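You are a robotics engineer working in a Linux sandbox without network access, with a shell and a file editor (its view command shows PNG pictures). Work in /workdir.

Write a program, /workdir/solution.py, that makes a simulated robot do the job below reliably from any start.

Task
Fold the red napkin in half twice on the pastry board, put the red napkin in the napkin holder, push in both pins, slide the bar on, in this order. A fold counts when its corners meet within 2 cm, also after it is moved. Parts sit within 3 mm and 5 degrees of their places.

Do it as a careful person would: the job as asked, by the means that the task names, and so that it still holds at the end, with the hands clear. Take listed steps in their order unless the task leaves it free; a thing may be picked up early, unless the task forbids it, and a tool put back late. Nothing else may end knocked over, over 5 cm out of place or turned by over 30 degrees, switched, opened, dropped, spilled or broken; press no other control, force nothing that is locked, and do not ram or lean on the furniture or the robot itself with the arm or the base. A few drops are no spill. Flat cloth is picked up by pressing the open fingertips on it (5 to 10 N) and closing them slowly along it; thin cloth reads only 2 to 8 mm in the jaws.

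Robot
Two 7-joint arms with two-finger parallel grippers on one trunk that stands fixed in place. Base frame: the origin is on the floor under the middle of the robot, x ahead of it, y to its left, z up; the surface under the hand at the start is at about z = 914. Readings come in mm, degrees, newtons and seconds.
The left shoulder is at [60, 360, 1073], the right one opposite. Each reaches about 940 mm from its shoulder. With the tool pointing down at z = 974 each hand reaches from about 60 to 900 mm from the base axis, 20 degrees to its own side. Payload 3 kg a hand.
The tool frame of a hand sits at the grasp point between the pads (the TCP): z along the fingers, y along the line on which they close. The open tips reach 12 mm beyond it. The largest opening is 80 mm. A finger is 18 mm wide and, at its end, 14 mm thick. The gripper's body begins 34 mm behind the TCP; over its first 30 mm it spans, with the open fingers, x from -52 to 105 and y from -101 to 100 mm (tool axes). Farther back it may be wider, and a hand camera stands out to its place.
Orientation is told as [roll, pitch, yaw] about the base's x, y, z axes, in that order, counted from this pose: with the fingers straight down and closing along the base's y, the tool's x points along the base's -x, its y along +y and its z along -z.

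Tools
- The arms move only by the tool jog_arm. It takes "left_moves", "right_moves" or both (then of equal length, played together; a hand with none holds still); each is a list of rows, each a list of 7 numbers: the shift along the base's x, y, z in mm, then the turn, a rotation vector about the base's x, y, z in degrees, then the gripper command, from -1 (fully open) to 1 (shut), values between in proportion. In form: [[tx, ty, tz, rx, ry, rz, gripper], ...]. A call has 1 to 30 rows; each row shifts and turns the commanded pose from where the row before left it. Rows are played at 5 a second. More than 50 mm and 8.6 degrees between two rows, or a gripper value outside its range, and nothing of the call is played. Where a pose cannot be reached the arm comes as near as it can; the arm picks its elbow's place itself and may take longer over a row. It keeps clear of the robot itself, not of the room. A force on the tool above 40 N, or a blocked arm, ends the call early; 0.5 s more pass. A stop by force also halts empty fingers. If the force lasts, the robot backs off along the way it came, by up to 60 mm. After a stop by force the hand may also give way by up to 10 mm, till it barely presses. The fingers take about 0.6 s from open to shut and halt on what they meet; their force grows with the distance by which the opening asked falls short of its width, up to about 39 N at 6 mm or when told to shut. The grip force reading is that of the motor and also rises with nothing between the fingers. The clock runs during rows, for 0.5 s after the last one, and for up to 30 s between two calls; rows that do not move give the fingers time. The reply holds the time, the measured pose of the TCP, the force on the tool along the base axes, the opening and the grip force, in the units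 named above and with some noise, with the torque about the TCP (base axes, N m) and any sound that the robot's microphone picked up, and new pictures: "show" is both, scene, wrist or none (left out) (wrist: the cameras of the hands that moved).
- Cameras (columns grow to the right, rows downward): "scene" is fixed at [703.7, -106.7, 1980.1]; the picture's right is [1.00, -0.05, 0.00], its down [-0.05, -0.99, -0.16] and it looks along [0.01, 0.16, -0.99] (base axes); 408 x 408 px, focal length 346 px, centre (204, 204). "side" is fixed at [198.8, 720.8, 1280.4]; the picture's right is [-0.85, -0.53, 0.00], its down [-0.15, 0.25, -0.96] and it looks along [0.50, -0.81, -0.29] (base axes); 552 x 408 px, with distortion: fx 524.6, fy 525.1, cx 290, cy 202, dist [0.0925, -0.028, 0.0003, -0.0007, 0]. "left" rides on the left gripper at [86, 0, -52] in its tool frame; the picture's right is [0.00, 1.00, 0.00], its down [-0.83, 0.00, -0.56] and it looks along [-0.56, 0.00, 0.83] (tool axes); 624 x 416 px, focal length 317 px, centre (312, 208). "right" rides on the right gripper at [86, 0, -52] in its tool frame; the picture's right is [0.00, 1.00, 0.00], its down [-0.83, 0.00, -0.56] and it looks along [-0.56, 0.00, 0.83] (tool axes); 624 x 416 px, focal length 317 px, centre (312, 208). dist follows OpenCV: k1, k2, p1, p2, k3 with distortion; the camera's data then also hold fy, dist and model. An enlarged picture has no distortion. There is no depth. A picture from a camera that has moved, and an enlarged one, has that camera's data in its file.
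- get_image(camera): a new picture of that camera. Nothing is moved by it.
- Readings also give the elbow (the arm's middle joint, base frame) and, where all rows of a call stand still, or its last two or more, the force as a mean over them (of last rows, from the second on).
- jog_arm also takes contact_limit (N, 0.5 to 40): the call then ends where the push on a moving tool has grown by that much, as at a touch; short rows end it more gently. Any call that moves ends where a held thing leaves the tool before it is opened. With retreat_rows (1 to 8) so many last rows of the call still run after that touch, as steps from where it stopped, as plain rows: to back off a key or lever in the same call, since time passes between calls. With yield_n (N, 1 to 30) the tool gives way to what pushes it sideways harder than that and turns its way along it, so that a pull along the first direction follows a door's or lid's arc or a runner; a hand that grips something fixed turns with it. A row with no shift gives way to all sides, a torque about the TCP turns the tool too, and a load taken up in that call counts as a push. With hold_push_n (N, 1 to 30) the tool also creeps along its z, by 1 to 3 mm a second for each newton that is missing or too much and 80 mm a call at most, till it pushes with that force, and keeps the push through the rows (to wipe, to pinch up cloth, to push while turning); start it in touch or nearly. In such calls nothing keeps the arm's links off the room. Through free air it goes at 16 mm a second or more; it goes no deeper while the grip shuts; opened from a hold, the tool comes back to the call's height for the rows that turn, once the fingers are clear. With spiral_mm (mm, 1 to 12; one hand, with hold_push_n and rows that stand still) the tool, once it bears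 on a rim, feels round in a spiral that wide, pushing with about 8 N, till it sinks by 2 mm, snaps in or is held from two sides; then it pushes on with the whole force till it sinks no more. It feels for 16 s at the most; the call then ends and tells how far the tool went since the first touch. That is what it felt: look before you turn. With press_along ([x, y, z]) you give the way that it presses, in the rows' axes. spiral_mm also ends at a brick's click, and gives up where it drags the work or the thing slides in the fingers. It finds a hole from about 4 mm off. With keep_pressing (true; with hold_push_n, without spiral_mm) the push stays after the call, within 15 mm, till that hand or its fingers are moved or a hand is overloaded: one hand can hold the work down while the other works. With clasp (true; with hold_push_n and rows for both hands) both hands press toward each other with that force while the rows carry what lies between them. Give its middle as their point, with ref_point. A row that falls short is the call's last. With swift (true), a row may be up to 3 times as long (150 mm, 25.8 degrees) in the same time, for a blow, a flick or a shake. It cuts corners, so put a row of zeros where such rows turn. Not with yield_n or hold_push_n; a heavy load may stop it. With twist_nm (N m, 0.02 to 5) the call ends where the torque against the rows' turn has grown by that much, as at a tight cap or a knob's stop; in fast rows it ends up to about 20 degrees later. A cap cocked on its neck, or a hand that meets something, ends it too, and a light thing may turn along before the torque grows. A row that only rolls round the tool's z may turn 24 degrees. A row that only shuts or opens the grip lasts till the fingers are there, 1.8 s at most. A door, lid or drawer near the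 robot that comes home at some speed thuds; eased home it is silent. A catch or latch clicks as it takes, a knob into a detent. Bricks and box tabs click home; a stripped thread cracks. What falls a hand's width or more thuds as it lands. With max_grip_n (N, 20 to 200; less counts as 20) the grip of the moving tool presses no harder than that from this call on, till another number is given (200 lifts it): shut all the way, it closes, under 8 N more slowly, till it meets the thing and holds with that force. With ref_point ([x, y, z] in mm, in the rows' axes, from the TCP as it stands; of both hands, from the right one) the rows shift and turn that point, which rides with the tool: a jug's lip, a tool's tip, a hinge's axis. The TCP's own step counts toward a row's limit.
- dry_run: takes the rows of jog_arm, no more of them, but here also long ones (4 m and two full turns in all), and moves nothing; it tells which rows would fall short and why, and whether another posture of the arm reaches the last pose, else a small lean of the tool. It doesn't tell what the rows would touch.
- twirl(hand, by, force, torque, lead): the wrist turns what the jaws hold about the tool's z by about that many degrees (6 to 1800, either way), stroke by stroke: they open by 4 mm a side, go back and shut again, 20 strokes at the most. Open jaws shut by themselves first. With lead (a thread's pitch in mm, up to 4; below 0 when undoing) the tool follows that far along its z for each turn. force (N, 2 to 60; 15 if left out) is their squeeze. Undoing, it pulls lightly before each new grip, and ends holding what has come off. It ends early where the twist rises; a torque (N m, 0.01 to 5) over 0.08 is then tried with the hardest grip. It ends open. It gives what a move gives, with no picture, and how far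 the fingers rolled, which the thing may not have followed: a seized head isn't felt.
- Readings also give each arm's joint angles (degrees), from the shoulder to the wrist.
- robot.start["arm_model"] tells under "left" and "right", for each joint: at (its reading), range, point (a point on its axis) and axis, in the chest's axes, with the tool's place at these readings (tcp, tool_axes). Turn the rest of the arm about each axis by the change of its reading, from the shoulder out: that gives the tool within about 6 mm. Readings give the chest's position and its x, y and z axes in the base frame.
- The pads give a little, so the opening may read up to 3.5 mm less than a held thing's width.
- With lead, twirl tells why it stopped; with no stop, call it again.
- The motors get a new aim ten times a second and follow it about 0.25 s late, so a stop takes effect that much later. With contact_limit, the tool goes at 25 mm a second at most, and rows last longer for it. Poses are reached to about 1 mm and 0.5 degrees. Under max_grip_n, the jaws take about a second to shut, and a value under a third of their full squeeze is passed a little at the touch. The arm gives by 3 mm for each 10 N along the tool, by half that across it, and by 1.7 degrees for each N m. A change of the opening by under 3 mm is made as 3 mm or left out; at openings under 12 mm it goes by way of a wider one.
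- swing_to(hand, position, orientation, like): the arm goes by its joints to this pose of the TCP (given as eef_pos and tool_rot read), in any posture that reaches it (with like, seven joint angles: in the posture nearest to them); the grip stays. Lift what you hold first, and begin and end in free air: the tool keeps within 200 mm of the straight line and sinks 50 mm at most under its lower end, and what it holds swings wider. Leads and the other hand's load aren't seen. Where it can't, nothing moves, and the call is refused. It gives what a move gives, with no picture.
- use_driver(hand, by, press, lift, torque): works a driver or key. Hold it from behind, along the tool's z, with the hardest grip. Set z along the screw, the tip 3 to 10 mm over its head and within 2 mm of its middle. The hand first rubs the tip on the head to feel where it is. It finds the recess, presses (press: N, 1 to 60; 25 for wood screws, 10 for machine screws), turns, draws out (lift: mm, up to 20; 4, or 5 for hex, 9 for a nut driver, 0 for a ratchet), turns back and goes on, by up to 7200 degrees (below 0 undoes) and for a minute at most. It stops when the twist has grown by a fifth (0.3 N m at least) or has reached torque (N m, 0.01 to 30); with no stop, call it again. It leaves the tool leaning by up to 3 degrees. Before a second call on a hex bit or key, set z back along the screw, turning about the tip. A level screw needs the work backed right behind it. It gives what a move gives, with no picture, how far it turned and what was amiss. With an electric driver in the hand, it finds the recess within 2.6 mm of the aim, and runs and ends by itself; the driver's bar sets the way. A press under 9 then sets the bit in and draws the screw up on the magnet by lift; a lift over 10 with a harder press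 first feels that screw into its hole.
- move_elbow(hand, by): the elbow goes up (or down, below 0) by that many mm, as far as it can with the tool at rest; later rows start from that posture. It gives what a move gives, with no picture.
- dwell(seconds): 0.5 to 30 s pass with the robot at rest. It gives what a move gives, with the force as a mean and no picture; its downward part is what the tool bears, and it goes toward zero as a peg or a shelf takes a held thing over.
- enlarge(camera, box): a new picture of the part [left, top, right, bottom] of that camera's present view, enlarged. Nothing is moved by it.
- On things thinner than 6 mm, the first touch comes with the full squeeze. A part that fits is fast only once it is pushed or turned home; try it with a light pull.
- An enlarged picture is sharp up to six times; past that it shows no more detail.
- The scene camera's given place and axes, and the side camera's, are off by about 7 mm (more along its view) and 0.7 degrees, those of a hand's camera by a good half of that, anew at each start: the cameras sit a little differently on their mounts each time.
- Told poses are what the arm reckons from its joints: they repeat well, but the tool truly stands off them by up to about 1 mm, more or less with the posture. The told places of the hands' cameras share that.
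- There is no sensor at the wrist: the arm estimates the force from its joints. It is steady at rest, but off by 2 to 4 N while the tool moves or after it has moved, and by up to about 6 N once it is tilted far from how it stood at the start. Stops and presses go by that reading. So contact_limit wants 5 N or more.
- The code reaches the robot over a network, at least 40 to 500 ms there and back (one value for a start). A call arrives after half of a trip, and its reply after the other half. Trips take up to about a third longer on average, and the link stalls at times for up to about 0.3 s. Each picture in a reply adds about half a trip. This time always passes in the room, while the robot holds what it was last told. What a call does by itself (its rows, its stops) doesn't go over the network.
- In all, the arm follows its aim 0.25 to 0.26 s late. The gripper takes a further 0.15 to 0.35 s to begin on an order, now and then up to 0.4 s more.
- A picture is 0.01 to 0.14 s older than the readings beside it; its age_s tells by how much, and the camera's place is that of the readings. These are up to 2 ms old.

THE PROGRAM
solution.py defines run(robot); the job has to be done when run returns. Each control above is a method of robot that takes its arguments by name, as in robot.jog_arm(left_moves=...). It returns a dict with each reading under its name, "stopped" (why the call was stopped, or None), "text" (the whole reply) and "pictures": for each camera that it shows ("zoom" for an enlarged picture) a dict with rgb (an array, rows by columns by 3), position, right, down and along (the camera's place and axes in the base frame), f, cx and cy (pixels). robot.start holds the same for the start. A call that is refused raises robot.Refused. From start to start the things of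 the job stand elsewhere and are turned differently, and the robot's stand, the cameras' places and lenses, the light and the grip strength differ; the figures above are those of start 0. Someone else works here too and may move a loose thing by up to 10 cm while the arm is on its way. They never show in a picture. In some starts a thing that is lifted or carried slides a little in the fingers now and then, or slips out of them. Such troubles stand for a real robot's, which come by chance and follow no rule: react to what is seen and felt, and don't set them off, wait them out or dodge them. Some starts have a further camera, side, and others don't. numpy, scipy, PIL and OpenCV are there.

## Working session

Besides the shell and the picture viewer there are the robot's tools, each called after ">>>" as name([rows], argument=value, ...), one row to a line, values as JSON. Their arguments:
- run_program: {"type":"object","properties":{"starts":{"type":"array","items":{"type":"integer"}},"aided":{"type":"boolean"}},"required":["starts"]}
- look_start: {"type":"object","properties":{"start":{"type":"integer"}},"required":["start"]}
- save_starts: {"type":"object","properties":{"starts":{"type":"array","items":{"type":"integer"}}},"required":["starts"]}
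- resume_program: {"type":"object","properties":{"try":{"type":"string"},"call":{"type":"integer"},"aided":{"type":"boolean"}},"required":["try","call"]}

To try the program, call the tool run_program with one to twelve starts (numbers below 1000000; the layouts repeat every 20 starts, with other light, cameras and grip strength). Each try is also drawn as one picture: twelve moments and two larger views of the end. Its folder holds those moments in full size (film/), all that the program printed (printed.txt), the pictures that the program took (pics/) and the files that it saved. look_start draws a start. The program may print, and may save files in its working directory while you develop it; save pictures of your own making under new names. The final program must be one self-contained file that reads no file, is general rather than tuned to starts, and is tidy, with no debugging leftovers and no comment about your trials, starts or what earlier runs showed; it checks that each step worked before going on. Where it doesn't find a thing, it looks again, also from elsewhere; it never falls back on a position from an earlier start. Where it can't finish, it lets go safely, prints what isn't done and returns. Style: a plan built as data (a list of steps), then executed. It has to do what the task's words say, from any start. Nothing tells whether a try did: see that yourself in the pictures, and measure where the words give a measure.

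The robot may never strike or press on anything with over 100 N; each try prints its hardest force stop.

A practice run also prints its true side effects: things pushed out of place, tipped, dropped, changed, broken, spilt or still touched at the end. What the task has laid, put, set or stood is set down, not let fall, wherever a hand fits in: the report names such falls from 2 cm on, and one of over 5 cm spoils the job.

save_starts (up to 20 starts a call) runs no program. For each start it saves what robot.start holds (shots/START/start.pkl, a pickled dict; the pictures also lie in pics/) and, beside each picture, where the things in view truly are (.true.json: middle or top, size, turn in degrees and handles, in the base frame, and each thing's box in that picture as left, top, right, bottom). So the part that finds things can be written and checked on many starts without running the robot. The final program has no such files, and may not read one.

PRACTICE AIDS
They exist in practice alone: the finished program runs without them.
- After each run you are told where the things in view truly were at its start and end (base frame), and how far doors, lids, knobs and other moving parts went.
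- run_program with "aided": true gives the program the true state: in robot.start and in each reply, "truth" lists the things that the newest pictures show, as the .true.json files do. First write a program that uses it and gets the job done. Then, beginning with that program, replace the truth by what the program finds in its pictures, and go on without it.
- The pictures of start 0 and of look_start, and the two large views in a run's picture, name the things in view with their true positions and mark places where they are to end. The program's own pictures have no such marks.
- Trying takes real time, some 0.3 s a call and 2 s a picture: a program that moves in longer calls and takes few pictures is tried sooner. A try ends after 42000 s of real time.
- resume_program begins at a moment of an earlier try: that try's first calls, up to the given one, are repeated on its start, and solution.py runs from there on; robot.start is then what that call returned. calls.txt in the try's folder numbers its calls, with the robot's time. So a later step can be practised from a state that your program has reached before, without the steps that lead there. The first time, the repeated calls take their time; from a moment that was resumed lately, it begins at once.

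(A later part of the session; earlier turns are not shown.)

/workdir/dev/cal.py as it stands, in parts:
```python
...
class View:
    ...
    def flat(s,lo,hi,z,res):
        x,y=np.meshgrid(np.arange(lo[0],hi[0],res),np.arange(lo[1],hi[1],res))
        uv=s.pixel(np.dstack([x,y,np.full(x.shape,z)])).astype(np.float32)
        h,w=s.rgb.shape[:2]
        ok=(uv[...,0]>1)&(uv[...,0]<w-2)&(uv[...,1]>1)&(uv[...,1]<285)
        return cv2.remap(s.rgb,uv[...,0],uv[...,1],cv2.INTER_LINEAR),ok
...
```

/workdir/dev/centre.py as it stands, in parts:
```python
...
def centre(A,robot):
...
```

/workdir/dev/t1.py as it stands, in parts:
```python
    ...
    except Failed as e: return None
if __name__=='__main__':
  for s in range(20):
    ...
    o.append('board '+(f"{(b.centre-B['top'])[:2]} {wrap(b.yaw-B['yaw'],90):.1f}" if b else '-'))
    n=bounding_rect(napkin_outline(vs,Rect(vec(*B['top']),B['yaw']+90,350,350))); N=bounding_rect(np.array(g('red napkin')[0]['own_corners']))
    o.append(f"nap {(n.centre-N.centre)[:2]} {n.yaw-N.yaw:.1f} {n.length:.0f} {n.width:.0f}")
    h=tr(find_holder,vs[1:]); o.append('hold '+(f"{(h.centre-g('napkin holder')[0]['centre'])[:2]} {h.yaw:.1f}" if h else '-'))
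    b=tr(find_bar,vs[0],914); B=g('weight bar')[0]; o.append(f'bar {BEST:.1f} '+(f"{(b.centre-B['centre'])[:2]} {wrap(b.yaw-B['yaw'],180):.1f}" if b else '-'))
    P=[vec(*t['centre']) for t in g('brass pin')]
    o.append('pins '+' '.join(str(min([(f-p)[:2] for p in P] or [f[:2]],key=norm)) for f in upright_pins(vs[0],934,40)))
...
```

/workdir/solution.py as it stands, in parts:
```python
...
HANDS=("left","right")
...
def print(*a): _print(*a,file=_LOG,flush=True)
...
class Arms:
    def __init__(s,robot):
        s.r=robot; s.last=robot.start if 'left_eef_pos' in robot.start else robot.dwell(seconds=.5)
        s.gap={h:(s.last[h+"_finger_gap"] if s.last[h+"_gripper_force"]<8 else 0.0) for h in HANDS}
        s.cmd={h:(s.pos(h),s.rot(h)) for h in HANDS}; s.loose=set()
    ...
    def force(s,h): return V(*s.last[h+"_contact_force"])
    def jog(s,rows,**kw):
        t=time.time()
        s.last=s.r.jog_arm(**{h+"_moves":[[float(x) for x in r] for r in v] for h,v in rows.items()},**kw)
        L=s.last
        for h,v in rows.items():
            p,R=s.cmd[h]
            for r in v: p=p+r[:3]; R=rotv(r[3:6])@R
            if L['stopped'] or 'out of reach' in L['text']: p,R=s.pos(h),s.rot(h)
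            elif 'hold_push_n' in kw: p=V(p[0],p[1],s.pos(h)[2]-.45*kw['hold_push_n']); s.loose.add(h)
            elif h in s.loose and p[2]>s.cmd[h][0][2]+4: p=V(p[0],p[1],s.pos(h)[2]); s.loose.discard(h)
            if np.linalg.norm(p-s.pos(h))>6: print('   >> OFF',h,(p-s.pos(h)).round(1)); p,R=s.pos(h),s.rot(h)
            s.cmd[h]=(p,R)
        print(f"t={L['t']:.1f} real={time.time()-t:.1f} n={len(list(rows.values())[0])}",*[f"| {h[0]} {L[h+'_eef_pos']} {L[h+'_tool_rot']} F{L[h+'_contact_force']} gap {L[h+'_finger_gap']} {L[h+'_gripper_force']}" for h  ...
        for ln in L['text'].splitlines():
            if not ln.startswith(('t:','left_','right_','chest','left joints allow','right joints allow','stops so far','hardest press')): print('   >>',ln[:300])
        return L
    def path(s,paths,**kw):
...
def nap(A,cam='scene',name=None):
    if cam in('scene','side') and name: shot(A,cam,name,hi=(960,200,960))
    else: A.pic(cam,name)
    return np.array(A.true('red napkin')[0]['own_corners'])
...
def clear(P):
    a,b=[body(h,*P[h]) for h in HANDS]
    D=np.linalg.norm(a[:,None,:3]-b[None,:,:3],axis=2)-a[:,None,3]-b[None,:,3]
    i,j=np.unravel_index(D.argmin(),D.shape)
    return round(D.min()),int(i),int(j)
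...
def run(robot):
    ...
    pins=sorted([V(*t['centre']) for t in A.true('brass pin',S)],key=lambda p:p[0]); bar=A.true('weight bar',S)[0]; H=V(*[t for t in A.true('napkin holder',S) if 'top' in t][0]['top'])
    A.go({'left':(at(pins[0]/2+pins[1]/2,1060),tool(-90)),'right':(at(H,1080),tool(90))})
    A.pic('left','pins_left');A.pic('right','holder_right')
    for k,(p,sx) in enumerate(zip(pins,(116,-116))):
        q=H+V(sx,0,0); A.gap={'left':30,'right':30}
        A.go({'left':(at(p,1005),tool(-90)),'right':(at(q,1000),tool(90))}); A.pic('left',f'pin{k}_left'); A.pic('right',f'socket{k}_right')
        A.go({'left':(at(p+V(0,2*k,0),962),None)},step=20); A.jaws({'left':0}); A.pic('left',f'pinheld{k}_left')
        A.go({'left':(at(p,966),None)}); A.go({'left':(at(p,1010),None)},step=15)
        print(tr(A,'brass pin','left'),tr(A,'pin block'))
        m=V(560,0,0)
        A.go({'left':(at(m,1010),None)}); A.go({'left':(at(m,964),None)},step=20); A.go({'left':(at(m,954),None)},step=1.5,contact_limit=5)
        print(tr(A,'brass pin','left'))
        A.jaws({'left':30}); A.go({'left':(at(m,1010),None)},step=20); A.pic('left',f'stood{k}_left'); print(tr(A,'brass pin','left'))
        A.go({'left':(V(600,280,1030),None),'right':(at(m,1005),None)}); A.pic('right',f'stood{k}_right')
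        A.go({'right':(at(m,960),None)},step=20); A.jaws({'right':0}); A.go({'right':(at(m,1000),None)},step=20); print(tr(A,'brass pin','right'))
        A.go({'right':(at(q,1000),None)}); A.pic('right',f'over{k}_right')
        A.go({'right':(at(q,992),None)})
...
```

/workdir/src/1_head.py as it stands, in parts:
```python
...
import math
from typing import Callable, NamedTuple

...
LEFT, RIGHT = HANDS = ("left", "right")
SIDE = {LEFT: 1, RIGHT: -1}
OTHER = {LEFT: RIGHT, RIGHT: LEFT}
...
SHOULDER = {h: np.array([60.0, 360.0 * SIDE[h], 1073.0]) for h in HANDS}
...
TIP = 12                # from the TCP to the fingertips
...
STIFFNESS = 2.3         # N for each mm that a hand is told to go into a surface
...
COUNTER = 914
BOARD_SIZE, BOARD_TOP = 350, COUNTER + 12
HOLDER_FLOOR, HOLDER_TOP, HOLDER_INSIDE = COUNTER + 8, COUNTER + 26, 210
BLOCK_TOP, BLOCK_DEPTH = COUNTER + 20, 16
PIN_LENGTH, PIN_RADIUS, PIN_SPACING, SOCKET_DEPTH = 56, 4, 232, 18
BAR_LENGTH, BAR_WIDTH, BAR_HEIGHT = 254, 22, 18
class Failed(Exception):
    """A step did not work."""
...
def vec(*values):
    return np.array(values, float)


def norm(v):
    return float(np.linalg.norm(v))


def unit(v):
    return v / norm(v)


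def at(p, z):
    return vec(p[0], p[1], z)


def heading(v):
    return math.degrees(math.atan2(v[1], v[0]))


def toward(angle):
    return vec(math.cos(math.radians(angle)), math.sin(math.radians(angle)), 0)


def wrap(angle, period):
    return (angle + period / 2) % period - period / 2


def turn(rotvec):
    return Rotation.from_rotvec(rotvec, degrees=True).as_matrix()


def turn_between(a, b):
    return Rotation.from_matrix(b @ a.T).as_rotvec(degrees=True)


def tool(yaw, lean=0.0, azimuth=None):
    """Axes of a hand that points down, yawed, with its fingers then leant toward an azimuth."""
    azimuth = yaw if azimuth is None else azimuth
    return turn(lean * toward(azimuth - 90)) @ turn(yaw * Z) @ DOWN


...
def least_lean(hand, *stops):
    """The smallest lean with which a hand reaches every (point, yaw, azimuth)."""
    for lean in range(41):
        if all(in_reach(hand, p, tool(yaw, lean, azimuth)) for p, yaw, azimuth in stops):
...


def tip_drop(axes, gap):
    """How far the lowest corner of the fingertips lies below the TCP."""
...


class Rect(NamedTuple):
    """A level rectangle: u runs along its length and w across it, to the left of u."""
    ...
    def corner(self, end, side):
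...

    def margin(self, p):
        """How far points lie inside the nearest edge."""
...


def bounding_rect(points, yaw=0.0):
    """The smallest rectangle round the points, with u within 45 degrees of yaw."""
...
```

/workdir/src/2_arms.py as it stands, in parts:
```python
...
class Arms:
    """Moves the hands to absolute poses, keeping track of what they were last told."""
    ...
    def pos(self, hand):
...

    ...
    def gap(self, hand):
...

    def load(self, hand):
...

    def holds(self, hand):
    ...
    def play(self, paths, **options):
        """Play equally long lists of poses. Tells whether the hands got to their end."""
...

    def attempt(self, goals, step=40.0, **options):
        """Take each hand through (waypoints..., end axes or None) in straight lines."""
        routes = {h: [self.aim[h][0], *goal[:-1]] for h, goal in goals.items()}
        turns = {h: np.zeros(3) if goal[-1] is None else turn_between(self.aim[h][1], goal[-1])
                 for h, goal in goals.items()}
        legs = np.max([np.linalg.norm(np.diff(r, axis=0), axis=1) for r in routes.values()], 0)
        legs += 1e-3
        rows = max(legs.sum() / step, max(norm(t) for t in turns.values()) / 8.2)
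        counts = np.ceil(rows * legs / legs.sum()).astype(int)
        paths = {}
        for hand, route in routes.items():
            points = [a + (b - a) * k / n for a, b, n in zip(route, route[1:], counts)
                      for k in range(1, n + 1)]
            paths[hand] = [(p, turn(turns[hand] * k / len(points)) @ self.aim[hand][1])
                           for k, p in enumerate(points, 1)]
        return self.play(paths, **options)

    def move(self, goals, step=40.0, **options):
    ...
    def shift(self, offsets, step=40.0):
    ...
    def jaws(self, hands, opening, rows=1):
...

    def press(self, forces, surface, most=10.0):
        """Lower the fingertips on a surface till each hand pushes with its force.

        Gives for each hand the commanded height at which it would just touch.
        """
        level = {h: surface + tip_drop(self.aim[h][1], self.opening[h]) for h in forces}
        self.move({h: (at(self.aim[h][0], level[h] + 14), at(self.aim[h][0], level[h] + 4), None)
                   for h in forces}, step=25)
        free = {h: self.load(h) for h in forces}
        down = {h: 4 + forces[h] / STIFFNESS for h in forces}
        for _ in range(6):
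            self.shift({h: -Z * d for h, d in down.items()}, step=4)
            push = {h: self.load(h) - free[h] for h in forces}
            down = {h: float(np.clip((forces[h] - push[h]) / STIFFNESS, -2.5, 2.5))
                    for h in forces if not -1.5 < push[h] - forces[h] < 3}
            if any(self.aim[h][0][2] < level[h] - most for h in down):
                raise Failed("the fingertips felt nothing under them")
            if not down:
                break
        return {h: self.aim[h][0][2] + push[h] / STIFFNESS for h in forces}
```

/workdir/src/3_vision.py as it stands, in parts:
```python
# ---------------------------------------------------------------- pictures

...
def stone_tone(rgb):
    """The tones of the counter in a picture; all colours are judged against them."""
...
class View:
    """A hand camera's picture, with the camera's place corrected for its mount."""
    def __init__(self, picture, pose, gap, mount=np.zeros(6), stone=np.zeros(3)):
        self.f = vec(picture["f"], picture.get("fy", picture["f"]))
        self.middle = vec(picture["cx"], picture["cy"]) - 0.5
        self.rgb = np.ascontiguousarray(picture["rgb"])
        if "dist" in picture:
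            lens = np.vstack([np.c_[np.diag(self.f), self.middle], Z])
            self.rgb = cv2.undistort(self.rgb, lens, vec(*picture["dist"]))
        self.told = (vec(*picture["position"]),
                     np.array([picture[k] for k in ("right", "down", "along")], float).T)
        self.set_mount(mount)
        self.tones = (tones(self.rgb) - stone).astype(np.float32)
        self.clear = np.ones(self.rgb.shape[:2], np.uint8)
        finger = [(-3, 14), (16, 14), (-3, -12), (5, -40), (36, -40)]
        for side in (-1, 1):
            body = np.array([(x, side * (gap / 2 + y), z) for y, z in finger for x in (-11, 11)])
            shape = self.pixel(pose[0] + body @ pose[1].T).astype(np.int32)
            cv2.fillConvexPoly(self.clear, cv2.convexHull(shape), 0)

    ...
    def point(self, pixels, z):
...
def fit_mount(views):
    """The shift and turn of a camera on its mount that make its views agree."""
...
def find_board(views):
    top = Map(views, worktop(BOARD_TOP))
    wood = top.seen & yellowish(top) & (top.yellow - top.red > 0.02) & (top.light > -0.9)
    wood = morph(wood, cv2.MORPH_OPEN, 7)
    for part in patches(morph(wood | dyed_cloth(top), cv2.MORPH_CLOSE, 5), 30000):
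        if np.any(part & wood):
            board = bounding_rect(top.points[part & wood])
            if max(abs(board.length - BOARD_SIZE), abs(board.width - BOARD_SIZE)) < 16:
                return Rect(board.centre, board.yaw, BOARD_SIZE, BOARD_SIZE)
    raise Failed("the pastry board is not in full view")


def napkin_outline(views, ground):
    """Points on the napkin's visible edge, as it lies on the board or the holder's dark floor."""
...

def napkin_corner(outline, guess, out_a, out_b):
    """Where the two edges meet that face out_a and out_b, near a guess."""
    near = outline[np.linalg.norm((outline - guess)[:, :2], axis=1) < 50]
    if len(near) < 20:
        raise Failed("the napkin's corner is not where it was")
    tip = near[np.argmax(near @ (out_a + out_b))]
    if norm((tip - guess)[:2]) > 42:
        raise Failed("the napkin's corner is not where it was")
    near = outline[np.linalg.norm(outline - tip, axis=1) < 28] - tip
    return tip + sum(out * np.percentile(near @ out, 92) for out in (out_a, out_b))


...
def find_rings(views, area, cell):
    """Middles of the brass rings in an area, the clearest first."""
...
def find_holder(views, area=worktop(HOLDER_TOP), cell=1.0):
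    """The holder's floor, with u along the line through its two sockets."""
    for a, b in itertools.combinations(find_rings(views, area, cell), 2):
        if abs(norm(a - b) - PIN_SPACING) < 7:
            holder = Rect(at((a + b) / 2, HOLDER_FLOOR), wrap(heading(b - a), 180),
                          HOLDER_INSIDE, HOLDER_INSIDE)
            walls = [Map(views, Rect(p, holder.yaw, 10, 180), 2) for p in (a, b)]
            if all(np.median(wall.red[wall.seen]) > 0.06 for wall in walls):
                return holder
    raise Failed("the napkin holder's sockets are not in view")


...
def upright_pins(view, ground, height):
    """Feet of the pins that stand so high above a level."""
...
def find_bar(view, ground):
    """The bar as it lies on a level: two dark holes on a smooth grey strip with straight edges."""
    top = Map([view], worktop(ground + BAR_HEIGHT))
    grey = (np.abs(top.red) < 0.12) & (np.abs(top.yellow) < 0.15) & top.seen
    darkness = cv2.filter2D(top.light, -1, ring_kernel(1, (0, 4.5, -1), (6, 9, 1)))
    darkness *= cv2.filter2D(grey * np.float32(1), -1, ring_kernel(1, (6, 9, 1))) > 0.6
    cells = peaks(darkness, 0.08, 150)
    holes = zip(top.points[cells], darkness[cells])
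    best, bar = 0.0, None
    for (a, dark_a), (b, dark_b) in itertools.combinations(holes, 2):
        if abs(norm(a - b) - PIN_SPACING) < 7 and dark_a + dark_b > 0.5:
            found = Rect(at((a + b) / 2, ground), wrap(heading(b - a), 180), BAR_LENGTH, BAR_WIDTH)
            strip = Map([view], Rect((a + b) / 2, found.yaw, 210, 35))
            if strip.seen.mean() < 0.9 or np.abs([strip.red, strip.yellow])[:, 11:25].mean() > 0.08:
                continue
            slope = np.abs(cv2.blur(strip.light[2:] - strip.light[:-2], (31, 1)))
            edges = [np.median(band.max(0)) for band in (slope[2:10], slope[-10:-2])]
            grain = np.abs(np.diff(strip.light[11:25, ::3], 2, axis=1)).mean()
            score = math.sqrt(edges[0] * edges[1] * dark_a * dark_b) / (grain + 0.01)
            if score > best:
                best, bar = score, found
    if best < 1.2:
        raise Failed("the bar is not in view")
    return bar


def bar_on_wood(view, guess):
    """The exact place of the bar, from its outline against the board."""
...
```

View /workdir/v/g.png

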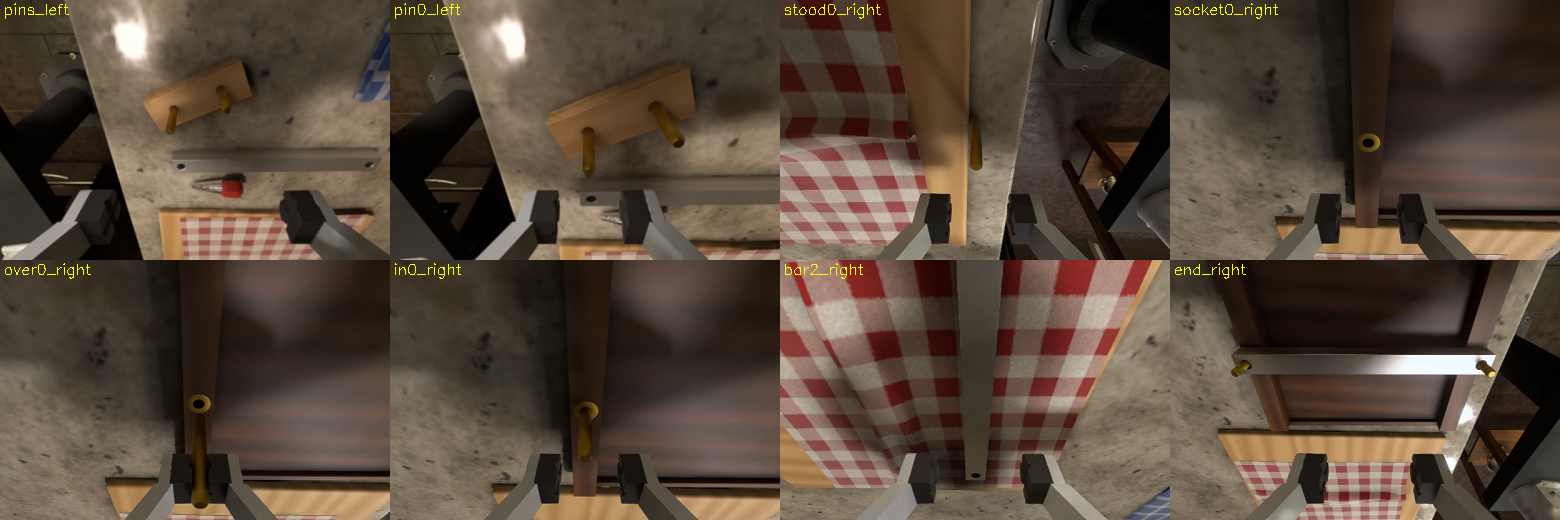

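```bash
cd /workdir && cat > src/4_cloth.py <<'E'
# ---------------------------------------------------------------- the job

class Job:
    """The robot, and what it has found out so far."""

    def __init__(self, robot):
        self.robot = robot
        self.arms = Arms(robot)
        self.mount = {h: np.zeros(6) for h in HANDS}
        self.stone = {}
        self.board = self.holder = self.napkin = self.outline = None

    def view(self, hand):
        picture = self.robot.get_image(camera=hand)["pictures"][hand]
        if hand not in self.stone:
            self.stone[hand] = stone_tone(picture["rgb"])
        return View(picture, self.arms.pose(hand), self.arms.gap(hand), self.mount[hand],
                    self.stone[hand])


def mirrored(hand, x, y, z, yaw, lean=0.0, azimuth=0.0):
    """A pose given for the left hand, as either hand takes it on its own side."""
    side = SIDE[hand]
    return vec(x, y * side, z), tool(yaw * side, lean, azimuth * side)


def aside(hand):
    return mirrored(hand, 600, 330, 1090, -90)


def reaching(hand, p, yaw, azimuth=None):
    """The most upright axes with that yaw in which a hand reaches a point."""
    azimuth = heading(p - SHOULDER[hand]) if azimuth is None else azimuth
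    return tool(yaw, least_lean(hand, (p, yaw, azimuth)), azimuth)


def calibrate(job):
    views = {h: [] for h in HANDS}
    for pose in [(560, 230, 1150, 0), (660, 190, 1030, -60, 20, 120), (700, 210, 1060, -70),
                 (660, 190, 1020, -150)]:
        job.arms.move({h: mirrored(h, *pose) for h in HANDS})
        for hand in HANDS:
            views[hand].append(job.view(hand))
    job.mount = {h: fit_mount(views[h]) for h in HANDS}


# ---------------------------------------------------------------- the napkin

CLOTH_TCP = BOARD_TOP + TIP
FIRST_ARC = [(130, 103), (75, 48), (32, 8)]       # (short of the far edge, height)
SECOND_ARC = [(130, 105), (75, 52), (35, 14)]
STROKE_FORCE = 1.5


def survey(job):
    """Look at the board and the napkin on it from above."""
    for x, y, z in [(700, 130, 1130), (740, 170, 1230)]:
        job.arms.opening.update(dict.fromkeys(HANDS, 80))
        job.arms.move({h: mirrored(h, x, y, z, -90) for h in HANDS})
        views = [job.view(h) for h in HANDS]
        with suppress(Failed):
            job.board = find_board(views)
            job.outline = napkin_outline(views, job.board)
            job.napkin = napkin_rect(job.outline, job.board.yaw)
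            return
    raise Failed("the napkin and the board are not in view")


def square_up(job):
    """Slide the open napkin wholly on to the board, in line with its edges."""
    arms, board, napkin = job.arms, job.board, job.napkin
    edge = napkin.point(-napkin.length / 2)
    along = max((edge - board.centre) @ board.u, 22 - BOARD_SIZE / 2)
    starts = {h: edge + napkin.u * 190 + napkin.w * 118 * SIDE[h] for h in HANDS}
    ends = {h: board.point(along + 190, 118 * SIDE[h], 2) for h in HANDS}
    arms.opening.update(dict.fromkeys(HANDS, 14))
    farthest = {h: max(starts[h], ends[h], key=lambda p: norm(p - SHOULDER[h])) for h in HANDS}
    arms.move({h: (starts[h] + 70 * Z, reaching(h, farthest[h] + 70 * Z, -45 * SIDE[h],
                                                -45 * SIDE[h])) for h in HANDS})
    arms.press(dict.fromkeys(HANDS, 4), BOARD_TOP + 1)
    arms.shift({h: ends[h] - starts[h] for h in HANDS}, step=8)
    arms.shift(dict.fromkeys(HANDS, 50 * Z))
    job.napkin = napkin._replace(centre=board.point(along + napkin.length / 2, 0, 2), yaw=board.yaw)


def corner_below(job, hand, guess, end):
    """A hand's close look at the napkin's corner on its side, at the near (-1) or far end."""
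    outline = napkin_outline([job.view(hand)], job.board)
    return napkin_corner(outline, guess, job.napkin.u * end, job.napkin.w * SIDE[hand])


def pinch_corners(job, guesses, layers, slack):
    """Pinch near corners along their diagonals: one fingertip on the cloth, one on the board."""
    arms, napkin = job.arms, job.napkin
    inward = {h: napkin.u - napkin.w * SIDE[h] for h in guesses}
    axes = {h: tool(napkin.yaw - 135 * SIDE[h], 0.8 + 0.4 * layers, heading(inward[h]))
            for h in guesses}
    arms.opening.update(dict.fromkeys(guesses, 40 + 4 * layers))
    arms.move({h: (at(p + 10 * inward[h], CLOTH_TCP + 55), axes[h]) for h, p in guesses.items()})
    spots = {h: corner_below(job, h, p, -1) + (9 + layers) * inward[h] for h, p in guesses.items()}
    arms.press(dict.fromkeys(guesses, 7), BOARD_TOP, spots)
    if slack:
        arms.shift({h: -napkin.w * SIDE[h] * slack for h in guesses}, step=3)
    arms.jaws(guesses, 0, rows=2)
    arms.shift(dict.fromkeys(guesses, 18 * Z), step=10)
    check_held(job, guesses)


def check_held(job, hands):
    for hand in hands:
        if not job.arms.holds(hand):
            raise Failed(f"the {hand} hand holds nothing")


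def lay_over(job, arc, yaw, lean):
    """Draw the held corners back till the far edge is in reach, then lay them on that edge."""
    arms, board, width = job.arms, job.board, job.napkin.width
    half = norm((arms.pos(LEFT) - arms.pos(RIGHT))[:2]) / 2 - 0.5
    far = Rect(at(board.point(max(-5, 750 - board.centre[0])), CLOTH_TCP), board.yaw)
    job.napkin = job.napkin._replace(yaw=board.yaw)
    arms.move({h: (far.point(-258, half * SIDE[h], 57), None) for h in HANDS}, step=18)
    begin = {h: arms.aim[h][1] for h in HANDS}
    for (short, height), share in zip(arc, (0.6, 0.88, 1.0)):
        goals = {}
        for hand in HANDS:
            end_yaw = far.yaw - yaw * SIDE[hand]
            last = far.point(-arc[-1][0], half * SIDE[hand], 50)
            axes = tool(end_yaw, max(lean, least_lean(hand, (last, end_yaw, end_yaw))))
            way = [far.point(-160, half * SIDE[hand], height + 8)] if short == arc[0][0] else []
            goals[hand] = (*way, far.point(-short, half * SIDE[hand], height),
                           turn(share * turn_between(begin[hand], axes)) @ begin[hand])
        arms.move(goals, step=16 if share < 1 else 12)
        check_held(job, HANDS)
        if share < 1:
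            with suppress(Failed):
                left, right = [corner_below(job, h, far.point(0, width / 2 * SIDE[h]), 1)
                               for h in HANDS]
                skew = wrap(heading(left - right) - 90 - board.yaw, 360)
                far = Rect(at((left + right) / 2, CLOTH_TCP), board.yaw + skew / 2)
    arms.jaws(HANDS, 50)
    arms.shift({h: 50 * Z + 8 * far.u + 10 * far.w * SIDE[h] for h in HANDS}, step=20)
    length = job.napkin.length / 2
    job.napkin = Rect(at(far.point(-length / 2), BOARD_TOP + 2), far.yaw, length, width)


def fold_once(job):
    pinch_corners(job, {h: job.napkin.corner(-1, SIDE[h]) for h in HANDS}, layers=1, slack=7)
    lay_over(job, FIRST_ARC, yaw=45, lean=0)


def fold_again(job):
    """The corners are so close that the hands pinch in turn and then lean apart."""
    arms, napkin = job.arms, job.napkin
    arms.move({h: (at(napkin.corner(-1, SIDE[h]) + napkin.w * out, CLOTH_TCP + 75),
                   tool(napkin.yaw - 130 * SIDE[h])) for h, out in ((LEFT, 0), (RIGHT, -100))})
    for hand, slack, spread in ((LEFT, 0, -8), (RIGHT, 7, 2)):
        pinch_corners(job, {hand: napkin.corner(-1, SIDE[hand])}, layers=2, slack=slack)
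        arms.move({hand: (arms.aim[hand][0] + napkin.w * spread,
                          tool(napkin.yaw - 100 * SIDE[hand], 20))}, step=10)
    lay_over(job, SECOND_ARC, yaw=65, lean=20)


def stroke(job, hand, start, end, level):
    """Brush the fingertips along the cloth, then lift them."""
    z = level - STROKE_FORCE / STIFFNESS
    job.arms.move({hand: (at(start, z), at(end, z), None)}, step=9)
    job.arms.shift({hand: 35 * Z})


def smooth_corners(job):
    """Stroke each laid corner flat while the other hand holds the napkin."""
    arms, napkin = job.arms, job.napkin
    out = {h: unit(napkin.u + napkin.w * SIDE[h]) for h in HANDS}
    starts = {h: napkin.corner(1, SIDE[h]) - 70 * out[h] for h in HANDS}
    ends = {h: starts[h] + 92 * out[h] for h in HANDS}
    arms.opening.update(dict.fromkeys(HANDS, 13))
    arms.move({h: (starts[h] + 55 * Z, reaching(h, ends[h] + 45 * Z, napkin.yaw - 135 * SIDE[h],
                                                heading(out[h]))) for h in HANDS})
    level = arms.press(dict.fromkeys(HANDS, 7), BOARD_TOP + 2)
    stroke(job, RIGHT, starts[RIGHT], ends[RIGHT], level[RIGHT])
    arms.press({RIGHT: 7}, BOARD_TOP + 2, starts)
    stroke(job, LEFT, starts[LEFT], ends[LEFT], level[LEFT])
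    arms.shift({RIGHT: 40 * Z})


def smooth_top(job):
    """Stroke the upper half of the square out to its corners while the other hand holds it."""
    arms, napkin = job.arms, job.napkin
    arms.opening.update(dict.fromkeys(HANDS, 16))
    for hand, strokes in ((LEFT, [((-25, 25), (5, 95)), ((5, 22), (92, 88))]),
                          (RIGHT, [((20, 25), (90, 90))])):
        other, side = OTHER[hand], SIDE[hand]
        strokes = [[napkin.point(x, y * side) for x, y in ends] for ends in strokes]
        spots = {hand: strokes[0][0], other: napkin.point(-45, -55 * side)}
        arms.move({h: (at(p + 12 * napkin.w * SIDE[h], CLOTH_TCP + 45),
                       tool(napkin.yaw - 90 * SIDE[h], 21)) for h, p in spots.items()})
        level = arms.press({hand: 5, other: 8}, BOARD_TOP + 4, spots)[hand]
        for k, (start, end) in enumerate(strokes):
            if k:
                arms.move({hand: (at(start, level + 30), at(start, level + 5), None)})
            stroke(job, hand, start, end, level)
        arms.shift({other: 40 * Z})


def slide_napkin(job, hand, centre, by, surface, end_yaw):
    """Press on the napkin's middle with open fingers, then shift and turn it as one piece."""
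    arms = job.arms
    lean = least_lean(hand, (centre + 50 * Z, end_yaw, end_yaw))
    arms.opening[hand] = 80
    arms.move({hand: (at(job.napkin.centre, surface + 60), tool(end_yaw - by, lean)),
               OTHER[hand]: aside(OTHER[hand])})
    arms.press({hand: 8}, surface)
    goal = at(centre, arms.aim[hand][0][2])
    arms.move({hand: (goal, tool(end_yaw, lean))}, step=9, turn_step=6.5)
    arms.shift({hand: 50 * Z})


def check_folded(job, length, width):
    """The outline can only be that small if the layers' corners meet."""
    napkin = job.napkin
    if napkin.length > length + 15 or napkin.width > width + 15:
        raise Failed(f"the napkin measures {napkin.length:.0f} by {napkin.width:.0f} mm")


def turn_strip(job):
    """Turn the halved napkin a quarter turn, so that the second fold goes like the first."""
    by = wrap(job.board.yaw + 90 - job.napkin.yaw, 360)
    slide_napkin(job, LEFT, job.board.centre, by + 2, BOARD_TOP + 2, job.board.yaw + 2)


def look_for_holder(job):
    for x, y, z in [(690, -370, 1110), (690, -440, 1190), (640, -300, 1190)]:
        job.arms.move({RIGHT: (vec(x, y, z), tool(90)), LEFT: aside(LEFT)})
        with suppress(Failed):
            job.holder = find_holder([job.view(RIGHT)])
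            return
    raise Failed("the napkin holder is not in view")


def carry_napkin(job):
    """Pinch the side that faces the holder and draw the square in, low, so that it stays flat."""
    arms, napkin, holder = job.arms, job.napkin, job.holder
    opening, inset = 48, 16
    spot = napkin.point(0, inset - napkin.width / 2)
    arms.opening[RIGHT] = opening
    arms.move({RIGHT: (at(spot, CLOTH_TCP + 60), tool(napkin.yaw, 2.5, napkin.yaw + 90))})
    arms.press({RIGHT: 8}, BOARD_TOP)
    arms.jaws([RIGHT], 0, rows=2)
    arms.move({RIGHT: (arms.aim[RIGHT][0] + 42 * Z - 10 * napkin.w, None)}, step=12)
    check_held(job, [RIGHT])
    end = holder.point(0, inset + opening / 2 - napkin.width / 2)
    arms.move({RIGHT: (at(end + 110 * holder.w, CLOTH_TCP + 40),
                       at(end, HOLDER_FLOOR + TIP + 5), tool(holder.yaw))}, step=16)
    check_held(job, [RIGHT])
    arms.jaws([RIGHT], 70)
    arms.shift({RIGHT: 50 * Z}, step=20)


def centre_napkin(job):
    for _ in range(3):
        job.arms.move({RIGHT: (at(job.holder.point(0, -50), 1100), tool(90))})
        view = job.view(RIGHT)
        holder = job.holder = find_holder([view])
        job.outline = napkin_outline([view], holder)
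        napkin = job.napkin = napkin_rect(job.outline, holder.yaw)
        if norm((napkin.centre - holder.centre)[:2]) < 3 and abs(napkin.yaw - holder.yaw) < 3:
            return
        slide_napkin(job, RIGHT, holder.centre, holder.yaw - napkin.yaw, HOLDER_FLOOR + 4, 90)


E
cat > src/5_parts.py <<'E'
# ---------------------------------------------------------------- the pins and the bar

LOOKOUTS = [(700, 420, 1090, -90), (620, 470, 1110, -90), (790, 400, 1110, -90),
            (640, 330, 1110, -20), (700, 260, 1110, -90)]
CARRY = COUNTER + 34    # the height at which a part's underside clears what lies on the counter
PIN_HOLD = 45           # from a pin's foot to the TCP
BAR_HOLD = 15           # from the bar's underside to the TCP


def relay(job):
    """A spot on the board that both hands reach."""
    return job.board.point(70 - BOARD_SIZE / 2)


def search(job, finder, name):
    """Look over the left of the counter from one place after another."""
    for x, y, z, yaw in LOOKOUTS:
        job.arms.move({LEFT: (vec(x, y, z), reaching(LEFT, vec(x, y, z), yaw))})
        with suppress(Failed):
            return finder(job.view(LEFT))
    raise Failed(f"{name} is nowhere to be seen")


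def nearest(points, p, within, name):
    best = min(points, key=lambda q: norm((q - p)[:2]), default=None)
    if best is None or norm((best - p)[:2]) > within:
        raise Failed(f"{name} is not where it was")
    return best


def lower(job, hand, z, limit=7):
    """Go down toward a height till something is met. Gives the height that is reached."""
    arms = job.arms
    arms.attempt({hand: (at(arms.aim[hand][0], z), None)}, step=2, contact_limit=limit)
    return arms.pos(hand)[2]


def let_go(job, hand, rise):
    job.arms.jaws([hand], 32)
    job.arms.shift({hand: rise * Z}, step=20)


def grip_pin(job, hand, foot, height):
    """Home in on an upright pin, take it by its top and lift it clear."""
    arms, top = job.arms, foot[2] + height
    arms.opening[hand] = 32
    for _ in range(4):
        arms.move({hand: (at(foot, top + 32), tool(-90 * SIDE[hand]))})
        guess, foot = foot, nearest(upright_pins(job.view(hand), foot[2], height), foot, 150,
                                    "the pin")
        if norm(foot - guess) < 5:
            break
    arms.move({hand: (at(foot, top + 20), at(foot, top - PIN_LENGTH + PIN_HOLD), None)}, step=20)
    arms.jaws([hand], 0)
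    check_width(job, hand, 2 * PIN_RADIUS, "the pin")
    arms.move({hand: (at(foot, CARRY + PIN_HOLD), None)}, step=10)


def check_width(job, hand, width, name):
    if not width - 3.5 < job.arms.gap(hand) < width + 2:
        raise Failed(f"{name} is not in the {hand} hand")


def fetch_pin(job):
    """The left hand draws a pin from the block and stands it on the board."""
    arms, height, spot = job.arms, PIN_LENGTH - BLOCK_DEPTH, relay(job)
    foot = search(job, lambda view: nearest(upright_pins(view, BLOCK_TOP, height), spot, 800,
                                            "a pin"), "a pin")
    grip_pin(job, LEFT, foot, height)
    arms.move({LEFT: (at(spot, CARRY + PIN_HOLD), spot + (PIN_HOLD + 8) * Z, None)}, step=30)
    check_width(job, LEFT, 2 * PIN_RADIUS, "the pin")
    lower(job, LEFT, BOARD_TOP + PIN_HOLD - 2)
    let_go(job, LEFT, 45)


def insert_pin(job, end):
    """The right hand takes the pin from the board and feeds it into a socket."""
    arms = job.arms
    arms.move({LEFT: aside(LEFT), RIGHT: (at(relay(job) - 100 * Y, 1040), tool(90))})
    grip_pin(job, RIGHT, relay(job), PIN_LENGTH)
    rim = HOLDER_TOP + PIN_HOLD
    socket = at(job.holder.point(end * PIN_SPACING / 2), HOLDER_TOP)
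    for _ in range(3):
        arms.move({RIGHT: (at(socket, rim + 28), None)}, step=30)
        check_width(job, RIGHT, 2 * PIN_RADIUS, "the pin")
        view = job.view(RIGHT)
        guess = socket
        for size, cell in ((240, 1.0), (36, 0.2)):
            socket = nearest(find_rings([view], Rect(socket, 0, size, size), cell), socket, size,
                             "the socket")
        job.holder = job.holder._replace(centre=job.holder.centre + socket - guess)
        if norm(socket - guess) < 5:
            break
    arms.move({RIGHT: (at(socket, rim + 5), None)}, step=15)
    if lower(job, RIGHT, rim - SOCKET_DEPTH + 2) > rim - 5:
        arms.feel_in(RIGHT)
    if arms.pos(RIGHT)[2] > rim - 5:
        raise Failed("the pin does not enter its socket")
    let_go(job, RIGHT, 40)


def push_pin_home(job):
    """Press on the pin's head with shut fingers; their height tells whether it is home."""
    arms, head = job.arms, HOLDER_TOP - SOCKET_DEPTH + PIN_LENGTH
    arms.jaws([RIGHT], 0)
    lower(job, RIGHT, head + TIP - 9, limit=24)
    proud = arms.pos(RIGHT)[2] - TIP - head
    arms.shift({RIGHT: 35 * Z})
    if not -5 < proud < 2:
        raise Failed(f"the pin's head is {proud:.0f} mm from its place")


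def fetch_bar(job):
    """The left hand lays the bar across the board."""
    arms = job.arms
    bar = search(job, lambda view: find_bar(view, COUNTER), "the bar")
    arms.opening[LEFT] = 32
    for _ in range(3):
        yaw = wrap(bar.yaw + 45, 180) - 45
        across = yaw - 90 if yaw > -45 else yaw + 90
        arms.move({LEFT: (at(bar.centre - 30 * toward(across), COUNTER + 115), tool(across))})
        guess, bar = bar, find_bar(job.view(LEFT), COUNTER)
        if norm(bar.centre - guess.centre) < 15:
            break
    grip_bar(job, LEFT, bar, wrap(bar.yaw + 45, 180) - 45)
    spot = relay(job)
    arms.move({LEFT: (at(spot, CARRY + BAR_HOLD), tool(job.board.yaw - 90))}, step=30)
    check_width(job, LEFT, BAR_WIDTH, "the bar")
    arms.move({LEFT: (spot + (BAR_HOLD + 8) * Z, None)}, step=10)
    lower(job, LEFT, BOARD_TOP + BAR_HOLD - 2)
    let_go(job, LEFT, 45)


def grip_bar(job, hand, bar, yaw):
    arms = job.arms
    arms.opening[hand] = 32
    arms.move({hand: (bar.centre + 50 * Z, tool(yaw))})
    arms.move({hand: (bar.centre + BAR_HOLD * Z, None)}, step=15)
    arms.jaws([hand], 0)
    check_width(job, hand, BAR_WIDTH, "the bar")
    arms.move({hand: (at(bar.centre, CARRY + BAR_HOLD), None)}, step=12)


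def slide_bar_on(job):
    """The right hand takes the bar from the board and lowers it over both pins."""
    arms, spot, height = job.arms, relay(job), PIN_LENGTH - SOCKET_DEPTH
    arms.opening[RIGHT] = 32
    arms.move({LEFT: aside(LEFT), RIGHT: (at(spot - 120 * Y, 1040), tool(50))})
    arms.move({RIGHT: (at(spot - 40 * X, BOARD_TOP + BAR_HEIGHT + 64), tool(0))})
    view = job.view(RIGHT)
    bar = bar_on_wood(view, find_bar(view, BOARD_TOP))
    grip_bar(job, RIGHT, bar, wrap(bar.yaw - 90, 180) + 90)
    above = HOLDER_TOP + height + BAR_HOLD
    lookout = at(job.holder.point(0, -40), above + 12)
    arms.move({RIGHT: (at(bar.centre - 40 * Y, above + 12), lookout, tool(job.holder.yaw + 90))},
              step=30)
    feet = upright_pins(job.view(RIGHT), HOLDER_TOP, height)
    near, far = [nearest(feet, job.holder.point(end * PIN_SPACING / 2), 110, "a pin")
                 for end in (-1, 1)]
    arms.move({RIGHT: (at((near + far) / 2, above + 12), tool(heading(far - near) + 180))})
    check_width(job, RIGHT, BAR_WIDTH, "the bar")
    arms.shift({RIGHT: -7 * Z})
    if lower(job, RIGHT, above - height - 2, limit=9) > above - height + 3:
        arms.feel_in(RIGHT)
    if abs(arms.pos(RIGHT)[2] - (above - height)) > 3:
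        raise Failed("the bar does not slide down the pins")
    let_go(job, RIGHT, 60)


def stand_clear(job):
    job.arms.opening.update(dict.fromkeys(HANDS, 80))
    job.arms.move({h: aside(h) for h in HANDS})


E
cat > src/6_plan.py <<'E'
# ---------------------------------------------------------------- the plan

class Step(NamedTuple):
    """Actions that are run in turn; each raises Failed unless it sees or feels that it worked."""
    name: str
    actions: list
    tries: int = 1


PLAN = [
    Step("calibrate the hand cameras", [calibrate], 2),
    Step("fold the napkin in half", [survey, square_up, fold_once], 2),
    Step("smooth the first fold", [smooth_corners]),
    Step("turn the napkin", [survey, turn_strip]),
    Step("fold the napkin in half again", [survey, fold_again], 2),
    Step("smooth the second fold", [smooth_top]),
    Step("put the napkin in the holder", [survey, look_for_holder, carry_napkin], 2),
    Step("centre the napkin in the holder", [centre_napkin]),
    Step("push in the far pin", [fetch_pin, partial(insert_pin, end=1), push_pin_home]),
    Step("push in the near pin", [fetch_pin, partial(insert_pin, end=-1), push_pin_home]),
    Step("slide the bar on", [fetch_bar, slide_bar_on]),
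    Step("take the hands away", [stand_clear]),
]


def back_off(job):
    """Set down whatever is held, let go and raise the hands."""
    arms = job.arms
    for hand in HANDS:
        if arms.holds(hand):
            lower(job, hand, COUNTER + TIP)
        arms.jaws([hand], max(arms.opening[hand], 40))
        arms.attempt({hand: (at(arms.aim[hand][0], max(arms.aim[hand][0][2], 1030)), None)})


def carry_out(job, step):
    for _ in range(step.tries):
        try:
            for action in step.actions:
                action(job)
            return True
        except (Failed, job.robot.Refused) as trouble:
            print(f"{step.name}: {trouble}")
            back_off(job)
    return False


def run(robot):
    job = Job(robot)
    for number, step in enumerate(PLAN):
        if not carry_out(job, step):
            print("Not done:", "; ".join(left.name for left in PLAN[number:]))
            return
    print("Done.")
E
python3 - <<'E'
s=open('/workdir/src/1_head.py').read()
s=s.replace("from typing import Callable, NamedTuple","from contextlib import suppress\nfrom functools import partial\nfrom typing import NamedTuple")
open('/workdir/src/1_head.py','w').write(s)
s=open('/workdir/src/2_arms.py').read()
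s=s.replace("def attempt(self, goals, step=40.0, **options):","def attempt(self, goals, step=40.0, turn_step=8.2, **options):").replace("values()) / 8.2)","values()) / turn_step)")
a=s.index("    def press(")
s=s[:a]+'''    def press(self, forces, surface, spots=None):
        """Lower the fingertips on a surface till each hand pushes with its force.

        Gives for each hand the commanded height at which it would just touch.
        """
        spots = spots or {h: self.aim[h][0] for h in forces}
        level = {h: surface + tip_drop(self.aim[h][1], self.opening[h]) for h in forces}
        self.move({h: (at(spots[h], level[h] + 22), at(spots[h], level[h] + 5), None)
                   for h in forces}, step=25)
        free = {h: self.load(h) for h in forces}
        down = {h: 5 + forces[h] / STIFFNESS for h in forces}
        for _ in range(6):
            self.shift({h: -Z * d for h, d in down.items()}, step=4)
            push = {h: self.load(h) - free[h] for h in forces}
            down = {h: float(np.clip((forces[h] - push[h]) / STIFFNESS, -2.5, 2.5))
                    for h in forces if not -1.5 < push[h] - forces[h] < 2}
            if not down:
                return {h: self.aim[h][0][2] + push[h] / STIFFNESS for h in forces}
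        raise Failed("the fingertips do not settle on the surface")

    def feel_in(self, hand):
        """Feel round in a small spiral till the held part drops into place."""
        self.play({hand: [self.aim[hand]] * 2}, hold_push_n=12, spiral_mm=4)
        self.aim[hand] = self.pose(hand)


'''
open('/workdir/src/2_arms.py','w').write(s)
s=open('/workdir/src/3_vision.py').read()
s=s.replace('''def napkin_corner(''','''def napkin_rect(outline, yaw):
    """The rectangle along whose sides most of an outline runs."""
    box = bounding_rect(outline, yaw)

    def rect(p):
        return Rect(box.point(p[0], p[1]), box.yaw + p[2], box.length + p[3], box.width + p[4])

    return rect(least_squares(lambda p: np.r_[rect(p).margin(outline), 0.1 * p], np.zeros(5),
                              loss="cauchy", f_scale=3).x)


def napkin_corner(''')
s=s.replace("if best < 1.2:","if best < 2:")
open('/workdir/src/3_vision.py','w').write(s)
E
sed -i 's/if best < 1.2/if best < 2/g' dev/t1.py
cat > dev/spy.py <<'E'


# ======== practice harness
import time, pickle, traceback, sys
np.set_printoptions(precision=1, suppress=True, linewidth=250)
_LOG = open("log.txt", "w")
def log(*a): print(*a, file=_LOG, flush=True)
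def _s(v): return ','.join(f"{x:.1f}".rstrip('0').rstrip('.') for x in v)
def _r(r): return None if r is None else f"[{_s(r.centre[:2])} yaw {r.yaw:.1f} {r.length:.0f}x{r.width:.0f}]"
class Spy:
    def __init__(s, r):
        s.r = r; s.Refused = r.Refused; s.n = 0; s.tag = 'x'; s.seen = {}; s.start = r.start
        if 'left_eef_pos' not in s.start: s.start = r.dwell(seconds=.5)
        s.cams = r.start.get('pictures', {}); s.note(r.start)
    def note(s, L):
        T = {}
        for t in L.get('truth') or []:
            n = t['name']
            if n == 'red napkin': T[n] = ' '.join(_s(c) for c in t['own_corners']) + f" top {t['top_z']} open {t['lies_open']}"; s.nap = t
            elif n in ('brass pin', 'weight bar', 'pin block', 'bottle stopper'): T[n] = T.get(n, '') + f"{_s(t['centre'])} y{t['yaw']} t{t['tilt']}; "
            elif n in ('pastry board', 'napkin holder') and 'top' in t: T[n] = f"{_s(t['top'])} y{t['yaw']}"
        for n, v in T.items():
            if s.seen.get(n) != v: log('      T', n, v)
        s.seen.update(T)
    def get_image(s, **k):
        s.n += 1; L = s.last = s.r.get_image(**k); s.note(L); return L
    def __getattr__(s, name):
        def call(**k):
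            s.n += 1; t = time.time(); L = getattr(s.r, name)(**k)
            hs = [h for h in HANDS if h + '_moves' in k] or HANDS
            if 'left_eef_pos' in L:
                log(f"  #{s.n} t={L['t']:.1f}/{time.time()-t:.0f}", *[f"| {h[0]} {_s(L[h+'_eef_pos'])} r{_s(np.round(L[h+'_tool_rot']))} F{_s(L[h+'_contact_force'])} g{L[h+'_finger_gap']}" for h in hs], {a: b for a, b in k.items() if 'moves' not in a} or '', L['stopped'] or '')
            for ln in L['text'].splitlines():
                if not ln.startswith(('t:', 'left_', 'right_', 'chest', 'left joints allow', 'right joints allow', 'stops so far', 'hardest press')): log('   >>', ln[:260])
            return L
        return call
    def shot(s, name, job):
        cam = 'side' if 'side' in s.cams else 'scene'
        if cam not in s.cams: return s.get_image(camera='scene')
        p = s.cams[cam]; c = job.napkin.centre; e = max(job.napkin.length, job.napkin.width) / 2 + 25
        d = np.array([[c[0] + x, c[1] + y, z] for x in (-e, e) for y in (-e, e) for z in (920, 960)]) - p['position']; z = d @ p['along']
        uv = np.c_[p['cx'] + p['f'] * (d @ p['right']) / z, p['cy'] + p['f'] * (d @ p['down']) / z]; h, w = p['rgb'].shape[:2]
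        box = [int(x) for x in (*np.clip(uv.min(0), 0, [w - 20, h - 20]), *np.clip(uv.max(0), 20, [w, h]))]
        s.n += 1; L = s.r.enlarge(camera=cam, box=box); s.note(L)
        cv2.imwrite(f's_{name}.png', L['pictures']['zoom']['rgb'][:, :, ::-1])
_view = Job.view
def _v(job, hand):
    v = _view(job, hand); s = job.robot; name = f"v{s.n:03d}_{s.tag}_{hand[0]}"; log('    view', name)
    cv2.imwrite(name + '.png', v.rgb[:, :, ::-1])
    pickle.dump(dict(args=(s.last['pictures'][hand], job.arms.pose(hand), job.arms.gap(hand), job.mount[hand], job.stone[hand]), truth=s.last.get('truth'), board=job.board and tuple(job.board), holder=job.holder and tuple(job.holder)), open(name + '.pkl', 'wb'))
    return v
Job.view = _v
def _trace(name):
    f = globals()[name]
    def g(*a, **k):
        try: r = f(*a, **k)
        except Failed as e: log('    ?', name, 'FAILED', e); raise
        log('    =', name, _r(r) if isinstance(r, Rect) else np.round(r, 1).tolist() if r is not None else None); return r
    globals()[name] = g
for _n in TRACE: _trace(_n)
def _wrap(action):
    name = getattr(action, '__name__', None) or action.func.__name__
    def g(job):
        s = job.robot; s.tag = name; log('ACT', name)
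        try: return action(job)
        except Exception as e: log('FAIL', name, repr(e), '' if isinstance(e, Failed) else traceback.format_exc()); raise
        finally:
            if name in SHOTS and job.napkin is not None and hasattr(s, 'nap'):
                s.shot(name, job); O = np.array(s.nap['own_corners'])
                D = np.linalg.norm(O[:, None] - O, axis=2)
                log('RES', name, f"03 {_s(O[0]-O[3])} 12 {_s(O[1]-O[2])}" if D.max() > 100 else f"spread {D.max():.0f} " + ' '.join(_s(c) for c in (O - O[2])))
    return g
_carry = carry_out
def carry_out(job, step):
    log('STEP', step.name, 'call', job.robot.n)
    pickle.dump({k: (('R',) + tuple(v) if isinstance(v, Rect) else v) for k, v in vars(job).items() if k not in ('robot', 'arms', 'outline')}, open(f'state_{job.robot.n}.pkl', 'wb'))
    return _carry(job, step._replace(actions=[_wrap(a) for a in step.actions]))
_run = run
def run(robot):
    global PLAN
    key = int(abs(robot.start['pictures']['scene']['position'][0]) * 10) if 'scene' in robot.start.get('pictures', {}) else 0
    t0 = time.time(); VARY(key)
    if STATE:
        init = Job.__init__
        def again(job, r):
            init(job, r); vars(job).update({k: Rect(*v[1:]) if isinstance(v, tuple) and v[0] == 'R' else v for k, v in pickle.loads(STATE).items()})
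        Job.__init__ = again
    PLAN = PLAN[FIRST:LAST]
    _run(Spy(robot)); log('END real', round(time.time() - t0))
E
cat > build.py <<'E'
"""build.py final | dev [first last [statefile]]"""
import sys,glob
src=''.join(open(f).read() for f in sorted(glob.glob('/workdir/src/[0-9]_*.py')))
a=sys.argv[1:]
if a[0]=='dev':
    st=open(a[3],'rb').read() if len(a)>3 else None
    src+=f"\n\nFIRST,LAST,STATE={a[1] if len(a)>1 else 0},{a[2] if len(a)>2 else 99},{st!r}\n"+open('/workdir/dev/vary.py').read()+open('/workdir/dev/spy.py').read()
compile(src,'solution.py','exec'); open('/workdir/solution.py','w').write(src); print(len(src.splitlines()),'lines')
E
cat > dev/vary.py <<'E'
TRACE=['fit_mount','find_board','napkin_rect','napkin_corner','find_holder','upright_pins','find_rings','find_bar','bar_on_wood']
SHOTS=['fold_once','smooth_corners','turn_strip','fold_again','smooth_top','carry_napkin','centre_napkin']
def VARY(key):
    global STROKE_FORCE
    STROKE_FORCE=[1.5,-2.5][key%2]; log('VARY',STROKE_FORCE)
E
python3 build.py dev; python3 -m pyflakes solution.py 2>&1 | head; cd /tmp && python3 -c "
import sys; sys.path.insert(0,'/workdir'); import solution; print('ok')"; rm -rf /workdir/__pycache__
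```

```text
1185 lines
python3.13: No module named pyflakes
ok
```

```bash
cd /workdir && python3 - <<'E'
s=open('src/4_cloth.py').read()
s=s.replace("""    arms.move({hand: (goal, tool(end_yaw, lean))}, step=9, turn_step=6.5)
""","""    for yaw in (end_yaw - 0.45 * by, end_yaw):
        arms.move({hand: (goal, tool(yaw, lean))}, step=10, turn_step=6.5)
""")
open('src/4_cloth.py','w').write(s)
E
python3 build.py dev
```

```text
1186 lines
```

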